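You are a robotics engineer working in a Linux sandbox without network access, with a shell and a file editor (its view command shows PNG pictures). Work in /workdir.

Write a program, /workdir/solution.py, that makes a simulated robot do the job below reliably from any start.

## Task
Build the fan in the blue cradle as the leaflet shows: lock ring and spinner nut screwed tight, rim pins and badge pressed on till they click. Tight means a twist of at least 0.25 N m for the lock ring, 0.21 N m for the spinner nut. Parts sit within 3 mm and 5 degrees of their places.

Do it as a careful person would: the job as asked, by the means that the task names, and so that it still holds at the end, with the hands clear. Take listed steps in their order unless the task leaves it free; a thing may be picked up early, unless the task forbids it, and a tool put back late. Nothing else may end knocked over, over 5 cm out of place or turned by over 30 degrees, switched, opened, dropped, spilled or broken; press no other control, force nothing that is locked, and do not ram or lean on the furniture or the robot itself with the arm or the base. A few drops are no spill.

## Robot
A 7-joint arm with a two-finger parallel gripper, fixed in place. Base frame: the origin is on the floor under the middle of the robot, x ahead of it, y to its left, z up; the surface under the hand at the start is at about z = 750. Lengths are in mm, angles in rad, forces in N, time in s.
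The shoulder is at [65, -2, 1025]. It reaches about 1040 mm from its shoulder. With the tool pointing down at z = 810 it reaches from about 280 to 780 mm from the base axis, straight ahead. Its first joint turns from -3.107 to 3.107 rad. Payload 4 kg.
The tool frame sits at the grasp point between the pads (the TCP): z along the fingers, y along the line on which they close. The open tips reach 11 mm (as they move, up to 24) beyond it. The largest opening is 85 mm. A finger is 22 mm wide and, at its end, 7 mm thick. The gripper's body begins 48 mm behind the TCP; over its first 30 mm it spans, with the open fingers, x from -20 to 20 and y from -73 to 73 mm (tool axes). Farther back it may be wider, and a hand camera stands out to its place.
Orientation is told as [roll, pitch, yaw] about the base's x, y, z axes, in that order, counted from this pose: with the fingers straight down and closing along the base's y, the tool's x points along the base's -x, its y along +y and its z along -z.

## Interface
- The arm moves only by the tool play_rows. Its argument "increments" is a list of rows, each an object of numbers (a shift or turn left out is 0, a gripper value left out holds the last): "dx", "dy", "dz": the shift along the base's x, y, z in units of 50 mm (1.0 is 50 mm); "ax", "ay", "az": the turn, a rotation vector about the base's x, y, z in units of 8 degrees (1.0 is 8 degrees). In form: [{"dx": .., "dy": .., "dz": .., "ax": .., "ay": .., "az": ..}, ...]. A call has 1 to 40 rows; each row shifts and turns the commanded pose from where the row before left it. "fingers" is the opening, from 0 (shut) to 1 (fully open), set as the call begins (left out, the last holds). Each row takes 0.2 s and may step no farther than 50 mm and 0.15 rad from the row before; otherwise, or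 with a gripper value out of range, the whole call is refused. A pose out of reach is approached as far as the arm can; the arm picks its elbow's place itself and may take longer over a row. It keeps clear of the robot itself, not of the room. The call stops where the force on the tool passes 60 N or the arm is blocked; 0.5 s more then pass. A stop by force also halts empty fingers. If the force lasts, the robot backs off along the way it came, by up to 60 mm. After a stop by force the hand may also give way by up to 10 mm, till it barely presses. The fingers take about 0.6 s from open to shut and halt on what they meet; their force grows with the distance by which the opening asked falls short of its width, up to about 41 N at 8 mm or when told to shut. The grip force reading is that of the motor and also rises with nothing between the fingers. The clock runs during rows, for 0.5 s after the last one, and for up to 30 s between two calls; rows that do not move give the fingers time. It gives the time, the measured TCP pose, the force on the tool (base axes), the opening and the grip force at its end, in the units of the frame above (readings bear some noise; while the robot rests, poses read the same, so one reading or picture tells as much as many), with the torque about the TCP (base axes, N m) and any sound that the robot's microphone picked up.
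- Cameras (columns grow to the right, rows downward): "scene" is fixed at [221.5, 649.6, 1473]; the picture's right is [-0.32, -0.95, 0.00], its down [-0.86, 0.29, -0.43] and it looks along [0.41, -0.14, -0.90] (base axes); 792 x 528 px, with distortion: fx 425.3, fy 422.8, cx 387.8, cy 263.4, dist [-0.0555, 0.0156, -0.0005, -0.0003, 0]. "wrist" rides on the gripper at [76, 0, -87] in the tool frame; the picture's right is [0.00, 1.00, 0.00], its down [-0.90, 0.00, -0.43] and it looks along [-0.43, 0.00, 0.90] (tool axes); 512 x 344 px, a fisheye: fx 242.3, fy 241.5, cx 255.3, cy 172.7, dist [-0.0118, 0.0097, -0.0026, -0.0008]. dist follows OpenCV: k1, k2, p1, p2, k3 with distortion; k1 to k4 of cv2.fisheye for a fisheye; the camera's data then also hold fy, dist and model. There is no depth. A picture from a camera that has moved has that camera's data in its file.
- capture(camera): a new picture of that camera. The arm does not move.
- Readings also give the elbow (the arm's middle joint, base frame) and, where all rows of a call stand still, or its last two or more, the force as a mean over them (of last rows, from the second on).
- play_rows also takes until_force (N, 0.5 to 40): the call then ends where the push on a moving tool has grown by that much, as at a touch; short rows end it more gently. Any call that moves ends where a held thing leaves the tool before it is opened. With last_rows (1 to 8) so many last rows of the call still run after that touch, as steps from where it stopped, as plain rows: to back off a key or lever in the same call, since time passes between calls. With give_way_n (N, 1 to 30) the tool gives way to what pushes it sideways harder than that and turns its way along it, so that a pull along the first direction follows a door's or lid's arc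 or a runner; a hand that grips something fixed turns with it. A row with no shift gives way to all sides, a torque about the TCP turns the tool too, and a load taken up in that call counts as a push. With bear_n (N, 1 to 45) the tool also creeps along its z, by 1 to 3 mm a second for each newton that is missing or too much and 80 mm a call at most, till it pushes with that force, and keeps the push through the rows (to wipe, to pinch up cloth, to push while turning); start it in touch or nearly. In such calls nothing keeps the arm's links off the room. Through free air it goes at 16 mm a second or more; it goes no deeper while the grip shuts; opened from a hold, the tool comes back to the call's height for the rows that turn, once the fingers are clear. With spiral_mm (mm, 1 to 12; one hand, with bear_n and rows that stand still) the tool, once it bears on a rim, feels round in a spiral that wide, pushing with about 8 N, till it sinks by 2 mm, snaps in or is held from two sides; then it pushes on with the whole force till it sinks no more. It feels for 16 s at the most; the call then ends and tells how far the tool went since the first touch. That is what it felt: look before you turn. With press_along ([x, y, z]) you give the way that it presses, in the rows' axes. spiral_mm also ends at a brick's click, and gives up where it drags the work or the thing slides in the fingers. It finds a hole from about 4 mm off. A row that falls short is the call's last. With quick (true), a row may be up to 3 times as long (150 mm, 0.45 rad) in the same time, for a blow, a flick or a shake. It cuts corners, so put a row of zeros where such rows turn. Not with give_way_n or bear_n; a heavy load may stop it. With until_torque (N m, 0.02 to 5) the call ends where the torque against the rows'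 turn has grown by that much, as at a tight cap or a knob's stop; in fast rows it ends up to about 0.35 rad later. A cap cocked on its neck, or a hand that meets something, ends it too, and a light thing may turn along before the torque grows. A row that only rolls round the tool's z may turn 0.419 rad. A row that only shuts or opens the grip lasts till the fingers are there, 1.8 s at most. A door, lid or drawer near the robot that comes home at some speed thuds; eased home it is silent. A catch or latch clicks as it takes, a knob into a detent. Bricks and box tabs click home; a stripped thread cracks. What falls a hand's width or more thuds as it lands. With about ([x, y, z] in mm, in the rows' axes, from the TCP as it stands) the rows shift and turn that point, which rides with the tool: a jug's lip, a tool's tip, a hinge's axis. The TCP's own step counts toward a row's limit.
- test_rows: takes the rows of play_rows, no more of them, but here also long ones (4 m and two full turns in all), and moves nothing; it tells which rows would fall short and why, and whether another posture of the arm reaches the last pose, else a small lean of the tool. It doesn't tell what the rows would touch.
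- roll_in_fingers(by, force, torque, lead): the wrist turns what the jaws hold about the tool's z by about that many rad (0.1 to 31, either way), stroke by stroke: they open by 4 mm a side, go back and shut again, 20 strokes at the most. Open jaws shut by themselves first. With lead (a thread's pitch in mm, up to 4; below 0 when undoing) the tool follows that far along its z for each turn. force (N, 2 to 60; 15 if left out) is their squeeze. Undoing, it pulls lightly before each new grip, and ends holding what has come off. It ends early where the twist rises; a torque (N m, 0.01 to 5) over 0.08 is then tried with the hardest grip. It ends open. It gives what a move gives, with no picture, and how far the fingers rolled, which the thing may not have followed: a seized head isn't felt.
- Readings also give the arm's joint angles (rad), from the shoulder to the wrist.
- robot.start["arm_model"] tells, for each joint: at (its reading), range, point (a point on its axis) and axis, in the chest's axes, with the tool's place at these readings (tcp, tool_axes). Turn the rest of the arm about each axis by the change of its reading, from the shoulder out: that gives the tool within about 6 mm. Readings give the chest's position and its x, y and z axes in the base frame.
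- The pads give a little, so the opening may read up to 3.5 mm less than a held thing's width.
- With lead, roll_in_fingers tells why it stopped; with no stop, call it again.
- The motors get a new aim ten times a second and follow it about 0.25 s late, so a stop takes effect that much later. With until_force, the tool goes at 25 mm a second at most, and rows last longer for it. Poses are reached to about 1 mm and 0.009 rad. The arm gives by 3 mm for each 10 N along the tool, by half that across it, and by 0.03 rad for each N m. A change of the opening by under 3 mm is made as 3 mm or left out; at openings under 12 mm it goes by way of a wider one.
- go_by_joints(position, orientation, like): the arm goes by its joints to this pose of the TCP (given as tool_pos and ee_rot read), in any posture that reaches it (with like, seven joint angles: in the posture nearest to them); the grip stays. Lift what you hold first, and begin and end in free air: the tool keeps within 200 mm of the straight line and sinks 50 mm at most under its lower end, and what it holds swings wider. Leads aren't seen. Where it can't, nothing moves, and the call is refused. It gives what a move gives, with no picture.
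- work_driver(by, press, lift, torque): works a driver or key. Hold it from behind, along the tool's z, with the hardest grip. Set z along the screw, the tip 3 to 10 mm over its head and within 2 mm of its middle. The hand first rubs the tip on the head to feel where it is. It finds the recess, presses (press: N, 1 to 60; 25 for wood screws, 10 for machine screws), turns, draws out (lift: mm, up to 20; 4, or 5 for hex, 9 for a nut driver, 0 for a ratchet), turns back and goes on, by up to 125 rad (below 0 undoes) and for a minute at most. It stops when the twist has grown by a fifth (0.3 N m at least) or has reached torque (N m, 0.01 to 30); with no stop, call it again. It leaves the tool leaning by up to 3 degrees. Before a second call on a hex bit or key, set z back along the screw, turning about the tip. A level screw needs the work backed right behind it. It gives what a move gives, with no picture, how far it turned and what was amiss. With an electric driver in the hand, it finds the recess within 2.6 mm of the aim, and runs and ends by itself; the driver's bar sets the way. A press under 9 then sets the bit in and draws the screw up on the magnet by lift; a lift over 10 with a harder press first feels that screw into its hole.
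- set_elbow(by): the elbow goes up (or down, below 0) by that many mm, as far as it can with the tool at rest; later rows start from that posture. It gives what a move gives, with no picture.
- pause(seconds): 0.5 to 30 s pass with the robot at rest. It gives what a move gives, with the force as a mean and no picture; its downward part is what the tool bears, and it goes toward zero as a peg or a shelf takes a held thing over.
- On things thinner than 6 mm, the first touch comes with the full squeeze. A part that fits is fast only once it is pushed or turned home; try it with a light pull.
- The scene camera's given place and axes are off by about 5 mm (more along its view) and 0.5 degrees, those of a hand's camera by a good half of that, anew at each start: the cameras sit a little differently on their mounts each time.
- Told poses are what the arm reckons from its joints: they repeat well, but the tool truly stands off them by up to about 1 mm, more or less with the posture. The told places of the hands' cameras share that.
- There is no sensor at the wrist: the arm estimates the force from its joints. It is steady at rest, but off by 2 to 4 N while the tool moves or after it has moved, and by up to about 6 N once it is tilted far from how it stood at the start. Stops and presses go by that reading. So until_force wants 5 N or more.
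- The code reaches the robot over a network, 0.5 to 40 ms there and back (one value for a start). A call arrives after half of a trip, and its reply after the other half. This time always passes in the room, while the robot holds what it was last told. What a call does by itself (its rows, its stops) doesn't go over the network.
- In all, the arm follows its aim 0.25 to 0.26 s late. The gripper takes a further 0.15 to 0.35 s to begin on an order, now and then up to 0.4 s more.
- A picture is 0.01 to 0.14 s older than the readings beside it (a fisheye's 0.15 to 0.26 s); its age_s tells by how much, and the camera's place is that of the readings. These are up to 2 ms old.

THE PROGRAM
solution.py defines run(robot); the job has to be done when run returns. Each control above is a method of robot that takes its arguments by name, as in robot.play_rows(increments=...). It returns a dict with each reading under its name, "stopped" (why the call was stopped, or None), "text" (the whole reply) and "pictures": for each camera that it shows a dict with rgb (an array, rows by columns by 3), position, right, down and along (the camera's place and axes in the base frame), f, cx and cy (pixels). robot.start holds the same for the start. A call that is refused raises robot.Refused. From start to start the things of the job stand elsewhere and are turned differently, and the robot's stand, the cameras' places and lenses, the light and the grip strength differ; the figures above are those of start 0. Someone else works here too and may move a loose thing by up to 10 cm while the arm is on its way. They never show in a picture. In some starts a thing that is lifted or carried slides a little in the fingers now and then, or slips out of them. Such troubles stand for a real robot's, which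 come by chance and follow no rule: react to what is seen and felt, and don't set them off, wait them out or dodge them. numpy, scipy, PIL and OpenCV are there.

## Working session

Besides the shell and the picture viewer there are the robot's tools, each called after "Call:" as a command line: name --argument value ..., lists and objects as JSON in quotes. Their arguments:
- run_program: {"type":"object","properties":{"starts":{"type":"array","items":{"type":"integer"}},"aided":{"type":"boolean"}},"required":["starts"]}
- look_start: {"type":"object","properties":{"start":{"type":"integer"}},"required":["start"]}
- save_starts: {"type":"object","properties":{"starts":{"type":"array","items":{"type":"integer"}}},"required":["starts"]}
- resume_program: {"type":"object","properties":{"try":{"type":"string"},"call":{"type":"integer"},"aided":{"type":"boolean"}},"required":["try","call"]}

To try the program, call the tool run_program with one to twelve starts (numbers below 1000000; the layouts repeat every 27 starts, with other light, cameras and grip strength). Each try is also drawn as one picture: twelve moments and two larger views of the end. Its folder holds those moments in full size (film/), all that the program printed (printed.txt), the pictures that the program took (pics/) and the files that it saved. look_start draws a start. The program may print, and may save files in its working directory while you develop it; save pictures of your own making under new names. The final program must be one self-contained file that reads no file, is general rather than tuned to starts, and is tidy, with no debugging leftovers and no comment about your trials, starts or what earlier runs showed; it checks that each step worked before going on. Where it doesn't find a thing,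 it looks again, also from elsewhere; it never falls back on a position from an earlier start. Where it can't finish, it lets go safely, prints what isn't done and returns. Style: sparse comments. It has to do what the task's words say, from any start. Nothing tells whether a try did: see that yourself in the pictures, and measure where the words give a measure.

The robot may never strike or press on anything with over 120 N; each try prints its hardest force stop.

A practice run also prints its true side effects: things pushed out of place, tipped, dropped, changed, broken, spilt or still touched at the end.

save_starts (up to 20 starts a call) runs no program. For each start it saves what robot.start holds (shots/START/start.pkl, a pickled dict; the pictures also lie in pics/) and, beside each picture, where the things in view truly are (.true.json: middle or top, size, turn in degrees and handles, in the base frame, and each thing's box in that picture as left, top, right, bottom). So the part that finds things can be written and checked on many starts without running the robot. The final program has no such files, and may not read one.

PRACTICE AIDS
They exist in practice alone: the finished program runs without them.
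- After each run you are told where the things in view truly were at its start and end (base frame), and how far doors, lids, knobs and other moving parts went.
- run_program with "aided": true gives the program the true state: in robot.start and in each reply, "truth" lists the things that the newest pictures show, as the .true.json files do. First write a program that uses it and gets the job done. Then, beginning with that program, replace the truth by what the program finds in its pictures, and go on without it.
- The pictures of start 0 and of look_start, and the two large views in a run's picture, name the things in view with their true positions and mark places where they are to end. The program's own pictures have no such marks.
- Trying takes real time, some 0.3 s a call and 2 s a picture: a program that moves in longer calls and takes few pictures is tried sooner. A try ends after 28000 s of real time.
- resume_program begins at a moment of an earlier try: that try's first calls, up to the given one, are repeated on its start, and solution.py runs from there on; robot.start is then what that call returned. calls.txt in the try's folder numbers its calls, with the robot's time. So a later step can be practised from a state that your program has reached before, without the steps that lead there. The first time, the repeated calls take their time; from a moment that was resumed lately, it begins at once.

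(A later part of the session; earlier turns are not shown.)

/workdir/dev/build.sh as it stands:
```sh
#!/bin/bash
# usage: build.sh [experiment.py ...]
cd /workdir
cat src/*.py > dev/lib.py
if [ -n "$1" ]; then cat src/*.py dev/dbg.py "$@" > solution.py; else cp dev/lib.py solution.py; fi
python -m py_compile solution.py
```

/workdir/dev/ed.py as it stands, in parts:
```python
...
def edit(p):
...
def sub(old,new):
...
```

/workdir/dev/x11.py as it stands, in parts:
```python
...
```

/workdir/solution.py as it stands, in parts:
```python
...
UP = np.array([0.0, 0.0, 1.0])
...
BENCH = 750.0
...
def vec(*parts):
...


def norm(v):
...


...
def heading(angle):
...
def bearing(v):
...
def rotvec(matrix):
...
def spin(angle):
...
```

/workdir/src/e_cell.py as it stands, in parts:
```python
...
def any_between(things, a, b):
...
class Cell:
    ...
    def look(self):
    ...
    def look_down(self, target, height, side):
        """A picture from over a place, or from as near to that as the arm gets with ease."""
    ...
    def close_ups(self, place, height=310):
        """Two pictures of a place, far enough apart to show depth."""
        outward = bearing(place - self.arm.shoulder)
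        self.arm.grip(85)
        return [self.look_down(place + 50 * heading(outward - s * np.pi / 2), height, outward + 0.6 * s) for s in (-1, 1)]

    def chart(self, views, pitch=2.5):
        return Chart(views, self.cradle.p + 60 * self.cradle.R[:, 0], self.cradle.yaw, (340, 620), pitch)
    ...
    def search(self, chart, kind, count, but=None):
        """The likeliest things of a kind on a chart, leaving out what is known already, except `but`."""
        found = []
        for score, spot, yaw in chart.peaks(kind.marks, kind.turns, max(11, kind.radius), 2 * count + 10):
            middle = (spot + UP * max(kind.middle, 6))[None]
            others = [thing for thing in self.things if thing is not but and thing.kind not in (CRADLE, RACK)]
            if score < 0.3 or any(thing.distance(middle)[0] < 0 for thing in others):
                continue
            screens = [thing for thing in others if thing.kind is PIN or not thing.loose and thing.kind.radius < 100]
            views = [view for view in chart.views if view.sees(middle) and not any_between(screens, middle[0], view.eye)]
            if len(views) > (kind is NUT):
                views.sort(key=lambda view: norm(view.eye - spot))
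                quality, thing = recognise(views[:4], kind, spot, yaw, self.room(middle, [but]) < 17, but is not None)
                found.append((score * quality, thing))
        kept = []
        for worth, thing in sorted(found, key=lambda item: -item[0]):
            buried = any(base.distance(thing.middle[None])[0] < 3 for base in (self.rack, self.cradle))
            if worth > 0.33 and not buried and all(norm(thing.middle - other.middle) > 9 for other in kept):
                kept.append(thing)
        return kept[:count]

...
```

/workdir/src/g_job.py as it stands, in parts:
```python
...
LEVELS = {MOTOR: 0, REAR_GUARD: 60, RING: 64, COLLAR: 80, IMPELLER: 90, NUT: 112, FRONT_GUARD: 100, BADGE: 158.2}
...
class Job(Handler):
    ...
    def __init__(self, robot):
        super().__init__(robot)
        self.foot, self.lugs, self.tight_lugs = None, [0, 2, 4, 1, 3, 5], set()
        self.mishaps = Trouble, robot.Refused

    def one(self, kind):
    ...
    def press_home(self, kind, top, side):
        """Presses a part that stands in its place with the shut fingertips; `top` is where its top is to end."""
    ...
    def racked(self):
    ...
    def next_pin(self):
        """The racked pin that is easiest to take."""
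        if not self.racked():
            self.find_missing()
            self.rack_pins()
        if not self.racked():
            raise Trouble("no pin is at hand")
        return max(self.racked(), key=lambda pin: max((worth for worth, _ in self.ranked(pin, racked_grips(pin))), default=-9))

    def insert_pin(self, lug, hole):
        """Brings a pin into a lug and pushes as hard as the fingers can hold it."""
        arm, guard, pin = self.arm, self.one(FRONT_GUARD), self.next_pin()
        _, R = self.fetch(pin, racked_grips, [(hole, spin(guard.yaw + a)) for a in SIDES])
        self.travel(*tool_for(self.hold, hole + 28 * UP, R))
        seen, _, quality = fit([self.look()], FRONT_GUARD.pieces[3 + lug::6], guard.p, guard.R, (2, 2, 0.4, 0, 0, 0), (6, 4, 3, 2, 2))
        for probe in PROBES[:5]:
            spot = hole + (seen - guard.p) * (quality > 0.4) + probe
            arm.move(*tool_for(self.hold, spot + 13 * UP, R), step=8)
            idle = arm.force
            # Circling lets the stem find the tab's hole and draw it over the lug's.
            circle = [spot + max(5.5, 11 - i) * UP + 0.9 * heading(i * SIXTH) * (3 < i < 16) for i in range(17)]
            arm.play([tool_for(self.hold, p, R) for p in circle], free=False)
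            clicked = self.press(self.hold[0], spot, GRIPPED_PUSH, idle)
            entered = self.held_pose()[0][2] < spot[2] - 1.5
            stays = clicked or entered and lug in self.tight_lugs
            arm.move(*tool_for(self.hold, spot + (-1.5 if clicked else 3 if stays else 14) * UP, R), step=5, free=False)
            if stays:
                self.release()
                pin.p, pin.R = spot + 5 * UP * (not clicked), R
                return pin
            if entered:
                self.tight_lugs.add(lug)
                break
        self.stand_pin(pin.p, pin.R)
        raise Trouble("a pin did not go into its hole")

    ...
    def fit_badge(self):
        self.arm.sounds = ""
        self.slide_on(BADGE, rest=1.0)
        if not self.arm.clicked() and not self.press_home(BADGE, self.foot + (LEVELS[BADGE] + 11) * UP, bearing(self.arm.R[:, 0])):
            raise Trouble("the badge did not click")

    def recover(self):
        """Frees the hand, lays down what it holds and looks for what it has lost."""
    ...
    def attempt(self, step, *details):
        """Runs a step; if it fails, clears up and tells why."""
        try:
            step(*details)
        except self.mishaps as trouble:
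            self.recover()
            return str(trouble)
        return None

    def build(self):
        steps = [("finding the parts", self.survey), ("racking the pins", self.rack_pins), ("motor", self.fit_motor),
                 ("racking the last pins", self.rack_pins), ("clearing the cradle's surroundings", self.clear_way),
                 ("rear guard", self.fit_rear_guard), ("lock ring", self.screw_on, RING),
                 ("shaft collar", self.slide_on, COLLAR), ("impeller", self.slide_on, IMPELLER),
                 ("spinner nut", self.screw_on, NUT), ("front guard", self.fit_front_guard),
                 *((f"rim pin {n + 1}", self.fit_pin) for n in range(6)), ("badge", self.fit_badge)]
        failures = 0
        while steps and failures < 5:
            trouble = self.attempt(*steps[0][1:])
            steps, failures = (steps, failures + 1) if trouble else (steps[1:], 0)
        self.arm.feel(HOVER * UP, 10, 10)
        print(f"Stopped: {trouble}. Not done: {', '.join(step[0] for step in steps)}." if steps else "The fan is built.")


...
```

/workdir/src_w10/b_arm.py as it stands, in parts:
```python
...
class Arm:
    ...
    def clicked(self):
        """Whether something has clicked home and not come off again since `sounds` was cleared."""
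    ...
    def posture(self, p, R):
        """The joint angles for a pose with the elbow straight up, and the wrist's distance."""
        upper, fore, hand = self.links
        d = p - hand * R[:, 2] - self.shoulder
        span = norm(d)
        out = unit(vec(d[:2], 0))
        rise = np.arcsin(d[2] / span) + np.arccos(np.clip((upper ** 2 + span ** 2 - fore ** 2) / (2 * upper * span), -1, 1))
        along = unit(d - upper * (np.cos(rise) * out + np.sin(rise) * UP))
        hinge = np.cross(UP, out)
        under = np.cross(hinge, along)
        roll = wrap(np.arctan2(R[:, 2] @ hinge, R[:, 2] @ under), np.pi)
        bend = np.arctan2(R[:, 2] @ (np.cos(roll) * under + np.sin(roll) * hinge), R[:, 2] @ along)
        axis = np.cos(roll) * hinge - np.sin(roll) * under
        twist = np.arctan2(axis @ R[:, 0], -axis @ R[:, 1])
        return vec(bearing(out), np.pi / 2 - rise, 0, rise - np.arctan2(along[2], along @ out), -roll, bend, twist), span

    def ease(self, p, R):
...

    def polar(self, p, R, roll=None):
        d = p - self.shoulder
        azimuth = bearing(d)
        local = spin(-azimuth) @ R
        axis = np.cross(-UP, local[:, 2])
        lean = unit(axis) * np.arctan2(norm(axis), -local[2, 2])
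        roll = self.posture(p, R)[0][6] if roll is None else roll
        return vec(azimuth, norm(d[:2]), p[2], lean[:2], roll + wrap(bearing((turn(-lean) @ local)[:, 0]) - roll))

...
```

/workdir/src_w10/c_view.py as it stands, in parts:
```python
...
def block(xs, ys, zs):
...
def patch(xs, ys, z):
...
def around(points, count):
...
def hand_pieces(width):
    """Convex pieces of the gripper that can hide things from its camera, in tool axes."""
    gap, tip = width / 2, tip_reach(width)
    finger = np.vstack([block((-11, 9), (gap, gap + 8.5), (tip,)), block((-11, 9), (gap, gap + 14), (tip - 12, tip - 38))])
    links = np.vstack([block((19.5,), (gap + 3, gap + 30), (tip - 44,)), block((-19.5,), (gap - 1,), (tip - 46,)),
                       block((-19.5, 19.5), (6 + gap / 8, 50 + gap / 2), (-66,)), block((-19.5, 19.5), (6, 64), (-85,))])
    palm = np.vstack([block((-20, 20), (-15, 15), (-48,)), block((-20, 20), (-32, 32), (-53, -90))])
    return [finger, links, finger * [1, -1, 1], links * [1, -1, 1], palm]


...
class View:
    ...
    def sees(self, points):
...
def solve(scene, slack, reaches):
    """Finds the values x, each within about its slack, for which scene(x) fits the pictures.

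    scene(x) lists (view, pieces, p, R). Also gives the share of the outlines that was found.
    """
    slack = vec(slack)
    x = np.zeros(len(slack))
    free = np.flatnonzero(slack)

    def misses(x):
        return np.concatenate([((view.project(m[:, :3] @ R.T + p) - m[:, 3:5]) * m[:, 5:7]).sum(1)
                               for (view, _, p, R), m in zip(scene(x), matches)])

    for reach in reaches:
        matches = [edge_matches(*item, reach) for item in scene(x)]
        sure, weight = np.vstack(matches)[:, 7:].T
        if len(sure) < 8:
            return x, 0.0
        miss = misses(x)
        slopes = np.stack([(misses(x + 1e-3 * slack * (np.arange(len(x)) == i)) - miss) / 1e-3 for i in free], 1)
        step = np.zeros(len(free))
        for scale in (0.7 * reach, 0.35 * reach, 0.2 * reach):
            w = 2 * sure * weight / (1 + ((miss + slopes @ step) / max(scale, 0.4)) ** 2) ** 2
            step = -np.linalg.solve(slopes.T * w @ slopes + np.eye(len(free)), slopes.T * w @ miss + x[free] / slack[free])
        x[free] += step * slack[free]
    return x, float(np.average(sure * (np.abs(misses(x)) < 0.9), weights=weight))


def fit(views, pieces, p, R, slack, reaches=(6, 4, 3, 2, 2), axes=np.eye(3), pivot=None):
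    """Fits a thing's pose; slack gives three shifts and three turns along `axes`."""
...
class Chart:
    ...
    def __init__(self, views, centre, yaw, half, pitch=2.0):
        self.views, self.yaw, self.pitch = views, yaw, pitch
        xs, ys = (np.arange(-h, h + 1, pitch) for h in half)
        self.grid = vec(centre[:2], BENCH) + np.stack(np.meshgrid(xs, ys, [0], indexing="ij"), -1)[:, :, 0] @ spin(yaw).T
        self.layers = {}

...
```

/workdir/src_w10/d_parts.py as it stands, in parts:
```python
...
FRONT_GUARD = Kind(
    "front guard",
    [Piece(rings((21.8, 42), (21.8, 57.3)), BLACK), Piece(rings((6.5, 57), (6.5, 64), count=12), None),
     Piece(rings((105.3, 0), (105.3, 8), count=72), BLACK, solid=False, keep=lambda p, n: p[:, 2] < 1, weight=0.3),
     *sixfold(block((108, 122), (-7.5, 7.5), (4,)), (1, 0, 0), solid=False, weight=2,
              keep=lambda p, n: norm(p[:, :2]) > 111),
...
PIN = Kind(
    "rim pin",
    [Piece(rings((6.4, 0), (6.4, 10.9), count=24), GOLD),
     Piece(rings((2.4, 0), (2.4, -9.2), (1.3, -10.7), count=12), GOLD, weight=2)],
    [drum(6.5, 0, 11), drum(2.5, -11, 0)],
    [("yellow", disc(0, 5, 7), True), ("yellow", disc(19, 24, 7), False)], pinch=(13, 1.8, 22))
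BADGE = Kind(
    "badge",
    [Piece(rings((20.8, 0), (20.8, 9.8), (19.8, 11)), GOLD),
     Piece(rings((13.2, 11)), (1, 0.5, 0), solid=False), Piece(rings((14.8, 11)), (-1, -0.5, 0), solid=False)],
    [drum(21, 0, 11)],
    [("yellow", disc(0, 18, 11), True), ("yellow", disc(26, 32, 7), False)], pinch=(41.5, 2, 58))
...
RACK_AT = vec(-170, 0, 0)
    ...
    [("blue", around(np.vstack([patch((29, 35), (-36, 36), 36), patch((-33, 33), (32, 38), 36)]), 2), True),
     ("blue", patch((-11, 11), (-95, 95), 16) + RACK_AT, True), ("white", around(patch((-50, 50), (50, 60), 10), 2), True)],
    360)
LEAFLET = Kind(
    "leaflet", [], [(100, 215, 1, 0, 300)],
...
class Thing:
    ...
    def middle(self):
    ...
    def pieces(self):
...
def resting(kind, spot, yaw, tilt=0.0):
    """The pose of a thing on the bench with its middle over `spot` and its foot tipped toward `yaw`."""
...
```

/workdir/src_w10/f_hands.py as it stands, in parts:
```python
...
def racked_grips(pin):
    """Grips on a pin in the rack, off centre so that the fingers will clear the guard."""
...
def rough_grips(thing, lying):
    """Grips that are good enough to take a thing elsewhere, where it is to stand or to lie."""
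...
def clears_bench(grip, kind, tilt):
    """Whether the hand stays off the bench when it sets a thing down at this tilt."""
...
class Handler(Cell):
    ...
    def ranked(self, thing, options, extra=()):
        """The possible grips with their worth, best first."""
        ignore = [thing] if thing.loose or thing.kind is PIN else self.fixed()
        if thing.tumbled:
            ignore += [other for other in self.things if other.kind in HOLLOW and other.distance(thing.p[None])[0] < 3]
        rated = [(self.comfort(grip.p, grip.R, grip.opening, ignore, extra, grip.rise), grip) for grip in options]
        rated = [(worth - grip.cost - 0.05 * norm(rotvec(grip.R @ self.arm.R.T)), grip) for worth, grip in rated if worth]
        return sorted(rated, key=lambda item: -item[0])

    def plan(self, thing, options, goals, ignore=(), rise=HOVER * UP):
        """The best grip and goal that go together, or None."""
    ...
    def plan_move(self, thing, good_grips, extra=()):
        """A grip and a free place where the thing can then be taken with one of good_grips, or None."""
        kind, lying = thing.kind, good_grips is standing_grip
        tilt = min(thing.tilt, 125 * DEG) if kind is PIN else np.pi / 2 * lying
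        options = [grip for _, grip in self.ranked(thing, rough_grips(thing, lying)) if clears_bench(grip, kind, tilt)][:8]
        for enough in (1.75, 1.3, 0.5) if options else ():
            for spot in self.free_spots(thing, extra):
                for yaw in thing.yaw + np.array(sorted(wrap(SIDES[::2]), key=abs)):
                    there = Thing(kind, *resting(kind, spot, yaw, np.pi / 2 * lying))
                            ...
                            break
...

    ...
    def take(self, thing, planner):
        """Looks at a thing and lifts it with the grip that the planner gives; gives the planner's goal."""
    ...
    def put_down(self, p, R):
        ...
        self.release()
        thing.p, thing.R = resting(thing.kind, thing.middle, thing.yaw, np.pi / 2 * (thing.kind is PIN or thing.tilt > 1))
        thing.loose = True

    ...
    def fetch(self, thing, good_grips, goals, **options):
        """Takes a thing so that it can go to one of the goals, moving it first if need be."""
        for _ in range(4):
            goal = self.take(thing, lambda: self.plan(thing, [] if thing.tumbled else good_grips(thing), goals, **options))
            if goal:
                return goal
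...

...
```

```bash
cd /workdir && PYTHONPATH=dev python - <<'E'
from ed import *
edit('src/b_arm.py')
sub("""        rise = np.arcsin(d[2] / span) + np.arccos(np.clip((upper ** 2 + span ** 2 - fore ** 2) / (2 * upper * span), -1, 1))
""","""        cosine = (upper ** 2 + span ** 2 - fore ** 2) / (2 * upper * span)
        rise = np.arcsin(d[2] / span) + np.arccos(np.clip(cosine, -1, 1))
""")
sub("""        return vec(bearing(out), np.pi / 2 - rise, 0, rise - np.arctan2(along[2], along @ out), -roll, bend, twist), span
""","""        elbow = rise - np.arctan2(along[2], along @ out)
        return vec(bearing(out), np.pi / 2 - rise, 0, elbow, -roll, bend, twist), span
""")
sub("""    def polar(self, p, R, roll=None):
""","""    def polar(self, p, R, roll=None):
        \"\"\"A pose as azimuth, reach, height, two leans and the roll, which is taken nearest to the one given.\"\"\"
""")
edit('src/c_view.py')
sub("""    finger = np.vstack([block((-11, 9), (gap, gap + 8.5), (tip,)), block((-11, 9), (gap, gap + 14), (tip - 12, tip - 38))])
    links = np.vstack([block((19.5,), (gap + 3, gap + 30), (tip - 44,)), block((-19.5,), (gap - 1,), (tip - 46,)),
                       block((-19.5, 19.5), (6 + gap / 8, 50 + gap / 2), (-66,)), block((-19.5, 19.5), (6, 64), (-85,))])
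""","""    finger = np.vstack([block((-11, 9), (gap, gap + 8.5), (tip,)),
                        block((-11, 9), (gap, gap + 14), (tip - 12, tip - 38))])
    links = np.vstack([block((19.5,), (gap + 3, gap + 30), (tip - 44,)), block((-19.5,), (gap - 1,), (tip - 46,)),
                       block((-19.5, 19.5), (6 + gap / 8, 50 + gap / 2), (-66,)),
                       block((-19.5, 19.5), (6, 64), (-85,))])
""")
sub("""            step = -np.linalg.solve(slopes.T * w @ slopes + np.eye(len(free)), slopes.T * w @ miss + x[free] / slack[free])
""","""            pull = slopes.T * w @ miss + x[free] / slack[free]
            step = -np.linalg.solve(slopes.T * w @ slopes + np.eye(len(free)), pull)
""")
sub("""        self.grid = vec(centre[:2], BENCH) + np.stack(np.meshgrid(xs, ys, [0], indexing="ij"), -1)[:, :, 0] @ spin(yaw).T
""","""        cells = np.stack(np.meshgrid(xs, ys, [0], indexing="ij"), -1)[:, :, 0]
        self.grid = vec(centre[:2], BENCH) + cells @ spin(yaw).T
""")
edit('src/d_parts.py')
sub("""     ("blue", patch((-11, 11), (-95, 95), 16) + RACK_AT, True), ("white", around(patch((-50, 50), (50, 60), 10), 2), True)],
    360)
""","""     ("blue", patch((-11, 11), (-95, 95), 16) + RACK_AT, True),
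     ("white", around(patch((-50, 50), (50, 60), 10), 2), True)], 360)
""")
edit('src/e_cell.py')
sub("""        return [self.look_down(place + 50 * heading(outward - s * np.pi / 2), height, outward + 0.6 * s) for s in (-1, 1)]
""","""        return [self.look_down(place + 50 * heading(outward - s * np.pi / 2), height, outward + 0.6 * s)
                for s in (-1, 1)]
""")
sub("""            views = [view for view in chart.views if view.sees(middle) and not any_between(screens, middle[0], view.eye)]
""","""            views = [view for view in chart.views
                     if view.sees(middle) and not any_between(screens, middle[0], view.eye)]
""")
edit('src/f_hands.py')
sub("""        rated = [(worth - grip.cost - 0.05 * norm(rotvec(grip.R @ self.arm.R.T)), grip) for worth, grip in rated if worth]
""","""        rated = [(worth - grip.cost - 0.05 * norm(rotvec(grip.R @ self.arm.R.T)), grip)
                 for worth, grip in rated if worth]
""")
sub("""        options = [grip for _, grip in self.ranked(thing, rough_grips(thing, lying)) if clears_bench(grip, kind, tilt)][:8]
""","""        ranked = self.ranked(thing, rough_grips(thing, lying))
        options = [grip for _, grip in ranked if clears_bench(grip, kind, tilt)][:8]
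""")
sub("""        thing.p, thing.R = resting(thing.kind, thing.middle, thing.yaw, np.pi / 2 * (thing.kind is PIN or thing.tilt > 1))
""","""        lying = thing.kind is PIN or thing.tilt > 1
        thing.p, thing.R = resting(thing.kind, thing.middle, thing.yaw, np.pi / 2 * lying)
""")
sub("""        for _ in range(4):
            goal = self.take(thing, lambda: self.plan(thing, [] if thing.tumbled else good_grips(thing), goals, **options))
""","""        def planner():
            return None if thing.tumbled else self.plan(thing, good_grips(thing), goals, **options)

        for _ in range(4):
            goal = self.take(thing, planner)
""")
edit('src/g_job.py')
sub("""        return max(self.racked(), key=lambda pin: max((worth for worth, _ in self.ranked(pin, racked_grips(pin))), default=-9))
""","""        return max(self.racked(), key=lambda pin: [worth for worth, _ in self.ranked(pin, racked_grips(pin))])
""")
sub("""        seen, _, quality = fit([self.look()], FRONT_GUARD.pieces[3 + lug::6], guard.p, guard.R, (2, 2, 0.4, 0, 0, 0), (6, 4, 3, 2, 2))
""","""        seen, _, quality = fit([self.look()], FRONT_GUARD.pieces[3 + lug::6], guard.p, guard.R, (2, 2, 0.4, 0, 0, 0))
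""")
sub("""        if not self.arm.clicked() and not self.press_home(BADGE, self.foot + (LEVELS[BADGE] + 11) * UP, bearing(self.arm.R[:, 0])):
""","""        top = self.foot + (LEVELS[BADGE] + BADGE.height) * UP
        if not self.arm.clicked() and not self.press_home(BADGE, top, bearing(self.arm.R[:, 0])):
""")
sub("""        print(f"Stopped: {trouble}. Not done: {', '.join(step[0] for step in steps)}." if steps else "The fan is built.")
""","""        left = ", ".join(step[0] for step in steps)
        print(f"Stopped: {trouble}. Not done: {left}." if steps else "The fan is built.")
""")
sub("""        self.mishaps = Trouble, robot.Refused
""","""        self.mishaps = Trouble, robot.Refused, ValueError, cv2.error
""")
sub("""        except self.mishaps as trouble:
            self.recover()
            return str(trouble)
""","""        except self.mishaps as trouble:
            with contextlib.suppress(*self.mishaps):
                self.recover()
            return str(trouble) or "no reason given"
""")
edit(None)
E
dev/build.sh && python - <<'E'
import ast,collections
src=open('/workdir/solution.py').read(); t=ast.parse(src)
defs=collections.Counter(); uses=collections.Counter()
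for n in ast.walk(t):
    if isinstance(n,(ast.FunctionDef,ast.ClassDef)): defs[n.name]+=1
    elif isinstance(n,ast.Name): (defs if isinstance(n.ctx,ast.Store) else uses)[n.id]+=1
    elif isinstance(n,ast.Attribute): (defs if isinstance(n.ctx,ast.Store) else uses)[n.attr]+=1
print([d for d in defs if not uses[d]])
for f in ast.walk(t):
    if isinstance(f,ast.FunctionDef):
        st={n.id for n in ast.walk(f) if isinstance(n,ast.Name) and isinstance(n.ctx,ast.Store)}|{a.arg for a in f.args.args}
        ld={n.id for n in ast.walk(f) if isinstance(n,ast.Name) and isinstance(n.ctx,ast.Load)}
        if st-ld-{'_','self'}: print(f.name, st-ld)
E
awk 'length>120{print FILENAME": "FNR": "length}' src/*.py; grep -l "heard:.*pop" runs/06[29]*/log.txt runs/05[6-9]*/log.txt; grep -h -o "heard: [a-z ,]*" runs/06[29]*/log.txt | sort | uniq -c
```

```text
['run', '_']
    149 heard: snap
      2 heard: thud 
```

```bash
cd /workdir && dev/build.sh dev/spy2.py dev/x11.py && echo ok
```

```text
ok
```

Call:
run_program --starts '[112,113,114,115,116,117,118,119,120,121,122,123]' --aided true

```text
start 112: the program ran to its end; ended at 1495 s after 808 calls; force stops 1, the hardest at 60 N; side effects: none; picture: runs/071_start112/film.png
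truly, at the start (base frame, mm): fan motor middle [531.0, 333.0, 813.0], turned 136.0 degrees; dished rear guard middle [116.0, 547.0, 772.0], turned -46.0 degrees; shaft collar middle [873.0, 188.0, 755.0], turned -180.0 degrees; small impeller middle [380.0, 688.0, 761.0], turned -28.0 degrees; small front guard middle [644.0, 147.0, 782.0], turned 42.0 degrees; lock ring middle [462.0, 529.0, 757.0], turned -120.0 degrees; spinner nut middle [769.0, 19.0, 761.0], turned -70.0 degrees; centre badge middle [223.0, 860.0, 755.0], turned 122.0 degrees; rim pin middle [308.0, 338.0, 756.0], turned 113.0 degrees; rim pin middle [327.0, 292.0, 756.0], turned 19.0 degrees; rim pin middle [451.0, 266.0, 756.0], turned -5.0 degrees; rim pin middle [553.0, 480.0, 756.0], turned -101.0 degrees; rim pin middle [388.0, 236.0, 756.0], turned 166.0 degrees; rim pin middle [303.0, 451.0, 756.0], turned 176.0 degrees
truly, at the end (base frame, mm): fan motor middle [410.0, 396.0, 823.0], turned 134.0 degrees; dished rear guard middle [411.0, 396.0, 842.0], turned -47.0 degrees; small impeller middle [406.0, 390.0, 861.0], turned -91.0 degrees; small front guard middle [410.0, 396.0, 892.0], turned 73.0 degrees; lock ring middle [410.0, 396.0, 831.0], turned 128.0 degrees; spinner nut middle [410.0, 396.0, 883.0], turned -116.0 degrees; centre badge middle [223.0, 860.0, 755.0], turned 122.0 degrees; rim pin middle [300.0, 370.0, 864.0], turned -15.0 degrees; rim pin middle [332.0, 479.0, 864.0], turned -121.0 degrees; rim pin middle [596.0, 503.0, 757.0], turned -139.0 degrees; rim pin middle [443.0, 505.0, 864.0], turned 109.0 degrees; rim pin middle [378.0, 287.0, 864.0], turned 149.0 degrees; rim pin middle [489.0, 313.0, 864.0], turned -60.0 degrees
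Stopped: no pin is at hand. Not done: rim pin 6, badge.

start 113: the program ran to its end; ended at 1553 s after 817 calls; force stops 0; side effects: none; picture: runs/071_start113/film.png
truly, at the start (base frame, mm): fan motor middle [706.0, 152.0, 813.0], turned 150.0 degrees; dished rear guard middle [97.0, 571.0, 772.0], turned -49.0 degrees; shaft collar middle [644.0, 238.0, 755.0], turned -97.0 degrees; small impeller middle [308.0, 694.0, 761.0], turned -47.0 degrees; small front guard middle [542.0, 59.0, 782.0], turned -141.0 degrees; lock ring middle [510.0, 433.0, 757.0], turned -53.0 degrees; spinner nut middle [513.0, 295.0, 761.0], turned -132.0 degrees; centre badge middle [178.0, 768.0, 755.0], turned 12.0 degrees; rim pin middle [226.0, 448.0, 756.0], turned -36.0 degrees; rim pin middle [286.0, 473.0, 756.0], turned 98.0 degrees; rim pin middle [288.0, 287.0, 756.0], turned -116.0 degrees; rim pin middle [208.0, 386.0, 756.0], turned -80.0 degrees; rim pin middle [449.0, 506.0, 756.0], turned 150.0 degrees; rim pin middle [559.0, 345.0, 756.0], turned -156.0 degrees; leaflet middle [678.0, 530.0, 883.0], turned -45.0 degrees
truly, at the end (base frame, mm): fan motor middle [374.0, 361.0, 823.0], turned -44.0 degrees; dished rear guard middle [374.0, 361.0, 842.0], turned -106.0 degrees; small impeller middle [370.0, 355.0, 861.0], turned -88.0 degrees; small front guard middle [375.0, 361.0, 892.0], turned -106.0 degrees; lock ring middle [374.0, 361.0, 831.0], turned -65.0 degrees; spinner nut middle [374.0, 361.0, 883.0], turned -175.0 degrees; centre badge middle [375.0, 361.0, 924.0], turned 12.0 degrees; rim pin middle [295.0, 443.0, 864.0], turned 121.0 degrees; rim pin middle [405.0, 471.0, 864.0], turned 75.0 degrees; rim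 pin middle [453.0, 279.0, 864.0], turned -139.0 degrees; rim pin middle [263.0, 333.0, 864.0], turned 29.0 degrees; rim pin middle [485.0, 389.0, 864.0], turned 120.0 degrees; rim pin middle [343.0, 251.0, 864.0], turned 12.0 degrees; leaflet middle [678.0, 530.0, 883.0], turned -45.0 degrees
The fan is built.

start 114: the program ran to its end; ended at 1599 s after 883 calls; force stops 0; side effects: none; picture: runs/071_start114/film.png
truly, at the start (base frame, mm): fan motor middle [466.0, 510.0, 813.0], turned 70.0 degrees; dished rear guard middle [133.0, 540.0, 772.0], turned -46.0 degrees; shaft collar middle [649.0, 392.0, 755.0], turned 141.0 degrees; small impeller middle [397.0, 780.0, 761.0], turned -66.0 degrees; small front guard middle [556.0, 89.0, 782.0], turned 71.0 degrees; lock ring middle [661.0, 301.0, 757.0], turned 68.0 degrees; spinner nut middle [758.0, 160.0, 761.0], turned 65.0 degrees; centre badge middle [169.0, 787.0, 755.0], turned 56.0 degrees; rim pin middle [390.0, 564.0, 756.0], turned 18.0 degrees; rim pin middle [594.0, 446.0, 756.0], turned 39.0 degrees; rim pin middle [525.0, 342.0, 756.0], turned 135.0 degrees; rim pin middle [276.0, 371.0, 756.0], turned -157.0 degrees; rim pin middle [332.0, 418.0, 760.0], turned 138.0 degrees; rim pin middle [512.0, 449.0, 756.0], turned -161.0 degrees
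truly, at the end (base frame, mm): fan motor middle [410.0, 397.0, 823.0], turned -45.0 degrees; dished rear guard middle [410.0, 396.0, 842.0], turned -105.0 degrees; small impeller middle [405.0, 390.0, 861.0], turned -90.0 degrees; small front guard middle [410.0, 397.0, 892.0], turned 75.0 degrees; lock ring middle [410.0, 397.0, 831.0], turned 29.0 degrees; spinner nut middle [410.0, 397.0, 883.0], turned 21.0 degrees; centre badge middle [410.0, 397.0, 924.0], turned 60.0 degrees; rim pin middle [300.0, 366.0, 864.0], turned -160.0 degrees; rim pin middle [520.0, 427.0, 864.0], turned 22.0 degrees; rim pin middle [382.0, 286.0, 864.0], turned 121.0 degrees; rim pin middle [492.0, 316.0, 864.0], turned -179.0 degrees; rim pin middle [439.0, 507.0, 864.0], turned -40.0 degrees; rim pin middle [329.0, 476.0, 864.0], turned 150.0 degrees; leaflet middle [702.0, 581.0, 883.0], turned -44.0 degrees
The fan is built.

start 115: the program ran to its end; ended at 1441 s after 777 calls; force stops 0; side effects: none; picture: runs/071_start115/film.png
truly, at the start (base frame, mm): fan motor middle [575.0, 427.0, 813.0], turned -125.0 degrees; dished rear guard middle [222.0, 464.0, 772.0], turned -53.0 degrees; shaft collar middle [799.0, 234.0, 755.0], turned 27.0 degrees; small impeller middle [421.0, 613.0, 761.0], turned -136.0 degrees; small front guard middle [784.0, 21.0, 782.0], turned 138.0 degrees; lock ring middle [537.0, 175.0, 757.0], turned -44.0 degrees; spinner nut middle [680.0, 170.0, 761.0], turned -50.0 degrees; centre badge middle [215.0, 715.0, 755.0], turned -43.0 degrees; rim pin middle [437.0, 210.0, 756.0], turned 40.0 degrees; rim pin middle [436.0, 436.0, 756.0], turned 59.0 degrees; rim pin middle [540.0, 492.0, 756.0], turned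 20.0 degrees; rim pin middle [357.0, 361.0, 756.0], turned -36.0 degrees; rim pin middle [578.0, 275.0, 756.0], turned -70.0 degrees; rim pin middle [384.0, 392.0, 756.0], turned -78.0 degrees
truly, at the end (base frame, mm): fan motor middle [480.0, 325.0, 823.0], turned -45.0 degrees; dished rear guard middle [480.0, 325.0, 842.0], turned -107.0 degrees; small impeller middle [473.0, 326.0, 861.0], turned -148.0 degrees; small front guard middle [481.0, 326.0, 892.0], turned -167.0 degrees; lock ring middle [480.0, 325.0, 831.0], turned 13.0 degrees; spinner nut middle [480.0, 325.0, 883.0], turned -39.0 degrees; centre badge middle [481.0, 326.0, 924.0], turned -42.0 degrees; rim pin middle [447.0, 216.0, 864.0], turned -3.0 degrees; rim pin middle [403.0, 409.0, 864.0], turned 179.0 degrees; rim pin middle [592.0, 351.0, 864.0], turned 88.0 degrees; rim pin middle [514.0, 434.0, 864.0], turned 84.0 degrees; rim pin middle [558.0, 242.0, 864.0], turned -151.0 degrees; rim pin middle [369.0, 300.0, 864.0], turned 28.0 degrees; leaflet middle [781.0, 466.0, 883.0], turned -42.0 degrees
The fan is built.

start 116: the program ran to its end; ended at 1721 s after 978 calls; force stops 0; side effects: none; picture: runs/071_start116/film.png
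truly, at the start (base frame, mm): fan motor middle [919.0, 120.0, 813.0], turned 160.0 degrees; dished rear guard middle [204.0, 446.0, 772.0], turned -142.0 degrees; shaft collar middle [858.0, 13.0, 755.0], turned -96.0 degrees; small impeller middle [464.0, 576.0, 761.0], turned 30.0 degrees; small front guard middle [661.0, -2.0, 782.0], turned -47.0 degrees; lock ring middle [499.0, 116.0, 757.0], turned 0.0 degrees; spinner nut middle [613.0, 300.0, 761.0], turned -124.0 degrees; centre badge middle [339.0, 727.0, 755.0], turned 106.0 degrees; rim pin middle [500.0, -55.0, 756.0], turned 15.0 degrees; rim pin middle [622.0, 188.0, 756.0], turned -148.0 degrees; rim pin middle [655.0, 252.0, 756.0], turned 56.0 degrees; rim pin middle [391.0, 305.0, 756.0], turned 78.0 degrees; rim pin middle [379.0, 349.0, 756.0], turned 80.0 degrees; rim pin middle [590.0, 222.0, 756.0], turned 15.0 degrees; leaflet middle [756.0, 395.0, 883.0], turned -46.0 degrees
truly, at the end (base frame, mm): fan motor middle [481.0, 256.0, 823.0], turned 135.0 degrees; dished rear guard middle [481.0, 255.0, 842.0], turned 134.0 degrees; small impeller middle [485.0, 261.0, 861.0], turned 90.0 degrees; small front guard middle [480.0, 256.0, 892.0], turned -46.0 degrees; lock ring middle [481.0, 256.0, 831.0], turned -46.0 degrees; spinner nut middle [481.0, 256.0, 883.0], turned -78.0 degrees; centre badge middle [339.0, 727.0, 755.0], turned 106.0 degrees; rim pin middle [591.0, 283.0, 864.0], turned 60.0 degrees; rim pin middle [511.0, 365.0, 864.0], turned -37.0 degrees; rim pin middle [365.0, 172.0, 761.0], turned -15.0 degrees; rim pin middle [401.0, 337.0, 864.0], turned 127.0 degrees; rim pin middle [560.0, 174.0, 864.0], turned -1.0 degrees; rim pin middle [450.0, 145.0, 864.0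], turned -90.0 degrees
Stopped: no pin is at hand. Not done: rim pin 6, badge.

start 117: the program ran to its end; ended at 1394 s after 732 calls; force stops 0; side effects: none; picture: runs/071_start117/film.png
truly, at the start (base frame, mm): fan motor middle [559.0, 202.0, 813.0], turned -59.0 degrees; dished rear guard middle [214.0, 513.0, 772.0], turned -34.0 degrees; shaft collar middle [877.0, 245.0, 755.0], turned -56.0 degrees; small impeller middle [444.0, 663.0, 761.0], turned -45.0 degrees; small front guard middle [754.0, 36.0, 782.0], turned 89.0 degrees; lock ring middle [654.0, 305.0, 757.0], turned -46.0 degrees; spinner nut middle [486.0, 129.0, 761.0], turned -143.0 degrees; centre badge middle [303.0, 707.0, 755.0], turned 148.0 degrees; rim pin middle [344.0, 330.0, 756.0], turned -124.0 degrees; rim pin middle [369.0, 282.0, 756.0], turned 81.0 degrees; rim pin middle [611.0, 410.0, 756.0], turned -107.0 degrees; rim pin middle [250.0, 300.0, 756.0], turned -96.0 degrees; rim pin middle [453.0, 492.0, 756.0], turned -136.0 degrees; rim pin middle [453.0, 184.0, 756.0], turned 4.0 degrees
truly, at the end (base frame, mm): fan motor middle [481.0, 325.0, 823.0], turned -44.0 degrees; dished rear guard middle [481.0, 326.0, 842.0], turned -47.0 degrees; small impeller middle [476.0, 319.0, 861.0], turned -89.0 degrees; small front guard middle [481.0, 326.0, 892.0], turned 133.0 degrees; lock ring middle [481.0, 325.0, 831.0], turned -29.0 degrees; spinner nut middle [481.0, 325.0, 883.0], turned -74.0 degrees; centre badge middle [481.0, 326.0, 924.0], turned 119.0 degrees; rim pin middle [514.0, 435.0, 864.0], turned 29.0 degrees; rim pin middle [559.0, 242.0, 864.0], turned 179.0 degrees; rim pin middle [370.0, 299.0, 864.0], turned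 59.0 degrees; rim pin middle [592.0, 352.0, 864.0], turned 58.0 degrees; rim pin middle [403.0, 409.0, 864.0], turned 151.0 degrees; rim pin middle [448.0, 216.0, 864.0], turned -3.0 degrees; leaflet middle [762.0, 519.0, 883.0], turned -41.0 degrees
The fan is built.

start 118: the program ran to its end; ended at 1490 s after 791 calls; force stops 0; side effects: none; picture: runs/071_start118/film.png
truly, at the start (base frame, mm): fan motor middle [671.0, 314.0, 813.0], turned 134.0 degrees; dished rear guard middle [219.0, 474.0, 772.0], turned -45.0 degrees; shaft collar middle [482.0, 142.0, 755.0], turned -50.0 degrees; small impeller middle [431.0, 570.0, 761.0], turned -25.0 degrees; small front guard middle [625.0, 62.0, 782.0], turned -48.0 degrees; lock ring middle [848.0, -32.0, 757.0], turned 167.0 degrees; spinner nut middle [775.0, 181.0, 761.0], turned -118.0 degrees; centre badge middle [503.0, 742.0, 755.0], turned 141.0 degrees; rim pin middle [249.0, 266.0, 756.0], turned -37.0 degrees; rim pin middle [546.0, 411.0, 756.0], turned 109.0 degrees; rim pin middle [519.0, 395.0, 761.0], turned 58.0 degrees; rim pin middle [390.0, 255.0, 756.0], turned -72.0 degrees; rim pin middle [338.0, 371.0, 756.0], turned -172.0 degrees; rim pin middle [396.0, 402.0, 756.0], turned -105.0 degrees
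truly, at the end (base frame, mm): fan motor middle [480.0, 325.0, 823.0], turned 135.0 degrees; dished rear guard middle [481.0, 325.0, 842.0], turned 73.0 degrees; small impeller middle [488.0, 324.0, 861.0], turned 29.0 degrees; small front guard middle [481.0, 325.0, 892.0], turned 13.0 degrees; lock ring middle [480.0, 325.0, 831.0], turned -169.0 degrees; spinner nut middle [480.0, 325.0, 883.0], turned -108.0 degrees; centre badge middle [481.0, 325.0, 924.0], turned 121.0 degrees; rim pin middle [403.0, 409.0, 864.0], turned -179.0 degrees; rim pin middle [514.0, 434.0, 864.0], turned 57.0 degrees; rim pin middle [558.0, 242.0, 864.0], turned 3.0 degrees; rim pin middle [447.0, 216.0, 864.0], turned -1.0 degrees; rim pin middle [592.0, 351.0, 864.0], turned 27.0 degrees; rim pin middle [369.0, 300.0, 864.0], turned 22.0 degrees; leaflet middle [797.0, 428.0, 883.0], turned -45.0 degrees
The fan is built.

start 119: the program ran to its end; ended at 1548 s after 846 calls; force stops 0; side effects: none; picture: runs/071_start119/film.png
truly, at the start (base frame, mm): fan motor middle [582.0, 419.0, 813.0], turned -174.0 degrees; dished rear guard middle [130.0, 568.0, 772.0], turned -54.0 degrees; shaft collar middle [407.0, 277.0, 755.0], turned -42.0 degrees; small impeller middle [386.0, 695.0, 761.0], turned 54.0 degrees; small front guard middle [636.0, 112.0, 782.0], turned -134.0 degrees; lock ring middle [848.0, 89.0, 757.0], turned 6.0 degrees; spinner nut middle [606.0, 339.0, 761.0], turned 108.0 degrees; centre badge middle [178.0, 767.0, 755.0], turned 23.0 degrees; rim pin middle [320.0, 402.0, 759.0], turned 167.0 degrees; rim pin middle [504.0, 529.0, 756.0], turned -174.0 degrees; rim pin middle [222.0, 410.0, 756.0], turned 16.0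 degrees; rim pin middle [454.0, 229.0, 756.0], turned 43.0 degrees; rim pin middle [494.0, 444.0, 756.0], turned -58.0 degrees; rim pin middle [334.0, 167.0, 756.0], turned -155.0 degrees
truly, at the end (base frame, mm): dished rear guard middle [410.0, 396.0, 842.0], turned -107.0 degrees; small impeller middle [418.0, 395.0, 861.0], turned 28.0 degrees; small front guard middle [410.0, 396.0, 892.0], turned -107.0 degrees; lock ring middle [410.0, 396.0, 831.0], turned 51.0 degrees; centre badge middle [410.0, 396.0, 924.0], turned 23.0 degrees; rim pin middle [332.0, 479.0, 864.0], turned 61.0 degrees; rim pin middle [488.0, 313.0, 864.0], turned -89.0 degrees; rim pin middle [377.0, 287.0, 864.0], turned -170.0 degrees; rim pin middle [299.0, 370.0, 864.0], turned 13.0 degrees; rim pin middle [443.0, 505.0, 864.0], turned 41.0 degrees; rim pin middle [521.0, 422.0, 864.0], turned 180.0 degrees; leaflet middle [720.0, 539.0, 883.0], turned -54.0 degrees
The fan is built.

start 120: the program ran to its end; ended at 1484 s after 791 calls; force stops 0; side effects: none; picture: runs/071_start120/film.png
truly, at the start (base frame, mm): fan motor middle [358.0, 240.0, 813.0], turned 5.0 degrees; dished rear guard middle [73.0, 519.0, 772.0], turned -47.0 degrees; shaft collar middle [519.0, 341.0, 755.0], turned -114.0 degrees; small impeller middle [366.0, 680.0, 761.0], turned 50.0 degrees; small front guard middle [500.0, 130.0, 782.0], turned 46.0 degrees; lock ring middle [741.0, 260.0, 757.0], turned 133.0 degrees; spinner nut middle [732.0, 158.0, 761.0], turned -36.0 degrees; centre badge middle [47.0, 794.0, 755.0], turned 117.0 degrees; rim pin middle [242.0, 594.0, 756.0], turned -3.0 degrees; rim pin middle [270.0, 489.0, 756.0], turned 94.0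 degrees; rim pin middle [440.0, 496.0, 756.0], turned -68.0 degrees; rim pin middle [348.0, 488.0, 756.0], turned -93.0 degrees; rim pin middle [405.0, 321.0, 756.0], turned 101.0 degrees; rim pin middle [290.0, 281.0, 756.0], turned 36.0 degrees
truly, at the end (base frame, mm): fan motor middle [339.0, 396.0, 823.0], turned -45.0 degrees; dished rear guard middle [339.0, 396.0, 842.0], turned -106.0 degrees; small impeller middle [347.0, 395.0, 861.0], turned 31.0 degrees; small front guard middle [339.0, 396.0, 892.0], turned 74.0 degrees; lock ring middle [339.0, 396.0, 831.0], turned 127.0 degrees; spinner nut middle [339.0, 396.0, 883.0], turned -80.0 degrees; centre badge middle [339.0, 396.0, 924.0], turned 83.0 degrees; rim pin middle [260.0, 478.0, 864.0], turned 2.0 degrees; rim pin middle [228.0, 369.0, 864.0], turned 76.0 degrees; rim pin middle [418.0, 314.0, 864.0], turned -62.0 degrees; rim pin middle [450.0, 423.0, 864.0], turned -128.0 degrees; rim pin middle [307.0, 286.0, 864.0], turned 31.0 degrees; rim pin middle [371.0, 506.0, 864.0], turned 89.0 degrees; leaflet middle [694.0, 516.0, 883.0], turned -42.0 degrees
The fan is built.

start 121: the program ran to its end; ended at 1388 s after 729 calls; force stops 0; side effects: none; picture: runs/071_start121/film.png
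truly, at the start (base frame, mm): fan motor middle [437.0, 491.0, 813.0], turned -50.0 degrees; dished rear guard middle [61.0, 546.0, 772.0], turned -48.0 degrees; shaft collar middle [643.0, 219.0, 755.0], turned -8.0 degrees; small impeller middle [336.0, 683.0, 761.0], turned -35.0 degrees; small front guard middle [534.0, 111.0, 782.0], turned -44.0 degrees; lock ring middle [561.0, 335.0, 757.0], turned 72.0 degrees; spinner nut middle [619.0, 290.0, 761.0], turned 77.0 degrees; centre badge middle [-39.0, 715.0, 755.0], turned 69.0 degrees; rim pin middle [509.0, 375.0, 756.0], turned 6.0 degrees; rim pin middle [274.0, 340.0, 756.0], turned 153.0 degrees; rim pin middle [252.0, 501.0, 756.0], turned -50.0 degrees; rim pin middle [168.0, 388.0, 756.0], turned 14.0 degrees; rim pin middle [479.0, 404.0, 756.0], turned -114.0 degrees; rim pin middle [456.0, 296.0, 756.0], turned -46.0 degrees
truly, at the end (base frame, mm): fan motor middle [339.0, 396.0, 823.0], turned -45.0 degrees; dished rear guard middle [339.0, 396.0, 842.0], turned -45.0 degrees; small impeller middle [334.0, 390.0, 861.0], turned -91.0 degrees; small front guard middle [339.0, 396.0, 892.0], turned 15.0 degrees; lock ring middle [339.0, 396.0, 831.0], turned 39.0 degrees; spinner nut middle [339.0, 396.0, 883.0], turned 28.0 degrees; centre badge middle [339.0, 396.0, 924.0], turned 68.0 degrees; rim pin middle [310.0, 286.0, 864.0], turned 164.0 degrees; rim pin middle [368.0, 506.0, 864.0], turned 76.0 degrees; rim pin middle [258.0, 477.0, 864.0], turned 91.0 degrees; rim pin middle [420.0, 316.0, 864.0], turned -30.0 degrees; rim pin middle [449.0, 426.0, 864.0], turned -180.0 degrees; rim pin middle [229.0, 367.0, 864.0], turned 12.0 degrees; leaflet middle [681.0, 524.0, 883.0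], turned -41.0 degrees
The fan is built.

start 122: the program ran to its end; ended at 1342 s after 680 calls; force stops 0; side effects: none; picture: runs/071_start122/film.png
truly, at the start (base frame, mm): fan motor middle [617.0, -374.0, 813.0], turned -163.0 degrees; dished rear guard middle [363.0, 330.0, 772.0], turned -150.0 degrees; shaft collar middle [416.0, -146.0, 755.0], turned 25.0 degrees; small impeller middle [713.0, 228.0, 761.0], turned -70.0 degrees; small front guard middle [372.0, -339.0, 782.0], turned 164.0 degrees; lock ring middle [589.0, 14.0, 757.0], turned 85.0 degrees; spinner nut middle [688.0, -468.0, 761.0], turned 126.0 degrees; centre badge middle [577.0, 452.0, 755.0], turned -130.0 degrees; rim pin middle [559.0, 148.0, 756.0], turned 138.0 degrees; rim pin middle [420.0, 139.0, 756.0], turned -175.0 degrees; rim pin middle [491.0, -154.0, 756.0], turned 102.0 degrees; rim pin middle [408.0, 63.0, 756.0], turned -106.0 degrees; rim pin middle [656.0, 16.0, 756.0], turned 179.0 degrees; rim pin middle [593.0, 97.0, 756.0], turned 14.0 degrees; leaflet middle [790.0, -163.0, 883.0], turned -92.0 degrees
truly, at the end (base frame, mm): fan motor middle [470.0, -10.0, 823.0], turned 89.0 degrees; dished rear guard middle [470.0, -11.0, 842.0], turned 149.0 degrees; small impeller middle [465.0, -16.0, 861.0], turned -91.0 degrees; small front guard middle [470.0, -10.0, 892.0], turned -151.0 degrees; lock ring middle [470.0, -10.0, 831.0], turned 72.0 degrees; spinner nut middle [470.0, -10.0, 883.0], turned 105.0 degrees; centre badge middle [470.0, -10.0, 924.0], turned -159.0 degrees; rim pin middle [372.0, 48.0, 864.0], turned -92.0 degrees; rim pin middle [370.0, -66.0, 864.0], turned -46.0 degrees; rim pin middle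 [568.0, -69.0, 864.0], turned 72.0 degrees; rim pin middle [569.0, 45.0, 864.0], turned -109.0 degrees; rim pin middle [468.0, -125.0, 864.0], turned -30.0 degrees; rim pin middle [471.0, 103.0, 864.0], turned 60.0 degrees; leaflet middle [790.0, -163.0, 883.0], turned -92.0 degrees
The fan is built.

start 123: the program ran to its end; ended at 1436 s after 789 calls; force stops 0; side effects: none; picture: runs/071_start123/film.png
truly, at the start (base frame, mm): fan motor middle [583.0, 361.0, 813.0], turned 121.0 degrees; dished rear guard middle [187.0, 400.0, 772.0], turned -45.0 degrees; shaft collar middle [651.0, 225.0, 755.0], turned -93.0 degrees; small impeller middle [325.0, 659.0, 761.0], turned 179.0 degrees; small front guard middle [624.0, -17.0, 782.0], turned -39.0 degrees; lock ring middle [823.0, -133.0, 757.0], turned 52.0 degrees; spinner nut middle [482.0, 73.0, 761.0], turned 45.0 degrees; centre badge middle [393.0, 355.0, 755.0], turned -25.0 degrees; rim pin middle [353.0, 199.0, 756.0], turned 74.0 degrees; rim pin middle [482.0, 143.0, 756.0], turned 3.0 degrees; rim pin middle [428.0, 125.0, 756.0], turned -155.0 degrees; rim pin middle [536.0, 127.0, 756.0], turned -31.0 degrees; rim pin middle [355.0, 63.0, 756.0], turned -170.0 degrees; rim pin middle [317.0, 251.0, 756.0], turned 167.0 degrees
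truly, at the end (base frame, mm): fan motor middle [481.0, 255.0, 823.0], turned 134.0 degrees; dished rear guard middle [481.0, 255.0, 842.0], turned -107.0 degrees; small impeller middle [473.0, 256.0, 861.0], turned -151.0 degrees; small front guard middle [481.0, 255.0, 892.0], turned 13.0 degrees; lock ring middle [481.0, 255.0, 831.0], turned 65.0 degrees; spinner nut middle [481.0, 255.0, 883.0], turned 89.0 degrees; centre badge middle [481.0, 255.0, 924.0], turned -62.0 degrees; rim pin middle [592.0, 281.0, 864.0], turned 134.0 degrees; rim pin middle [403.0, 338.0, 864.0], turned -121.0 degrees; rim pin middle [514.0, 364.0, 864.0], turned 141.0 degrees; rim pin middle [559.0, 172.0, 864.0], turned -167.0 degrees; rim pin middle [370.0, 229.0, 864.0], turned 71.0 degrees; rim pin middle [448.0, 146.0, 864.0], turned -46.0 degrees; leaflet middle [738.0, 432.0, 883.0], turned -49.0 degrees
The fan is built.
```

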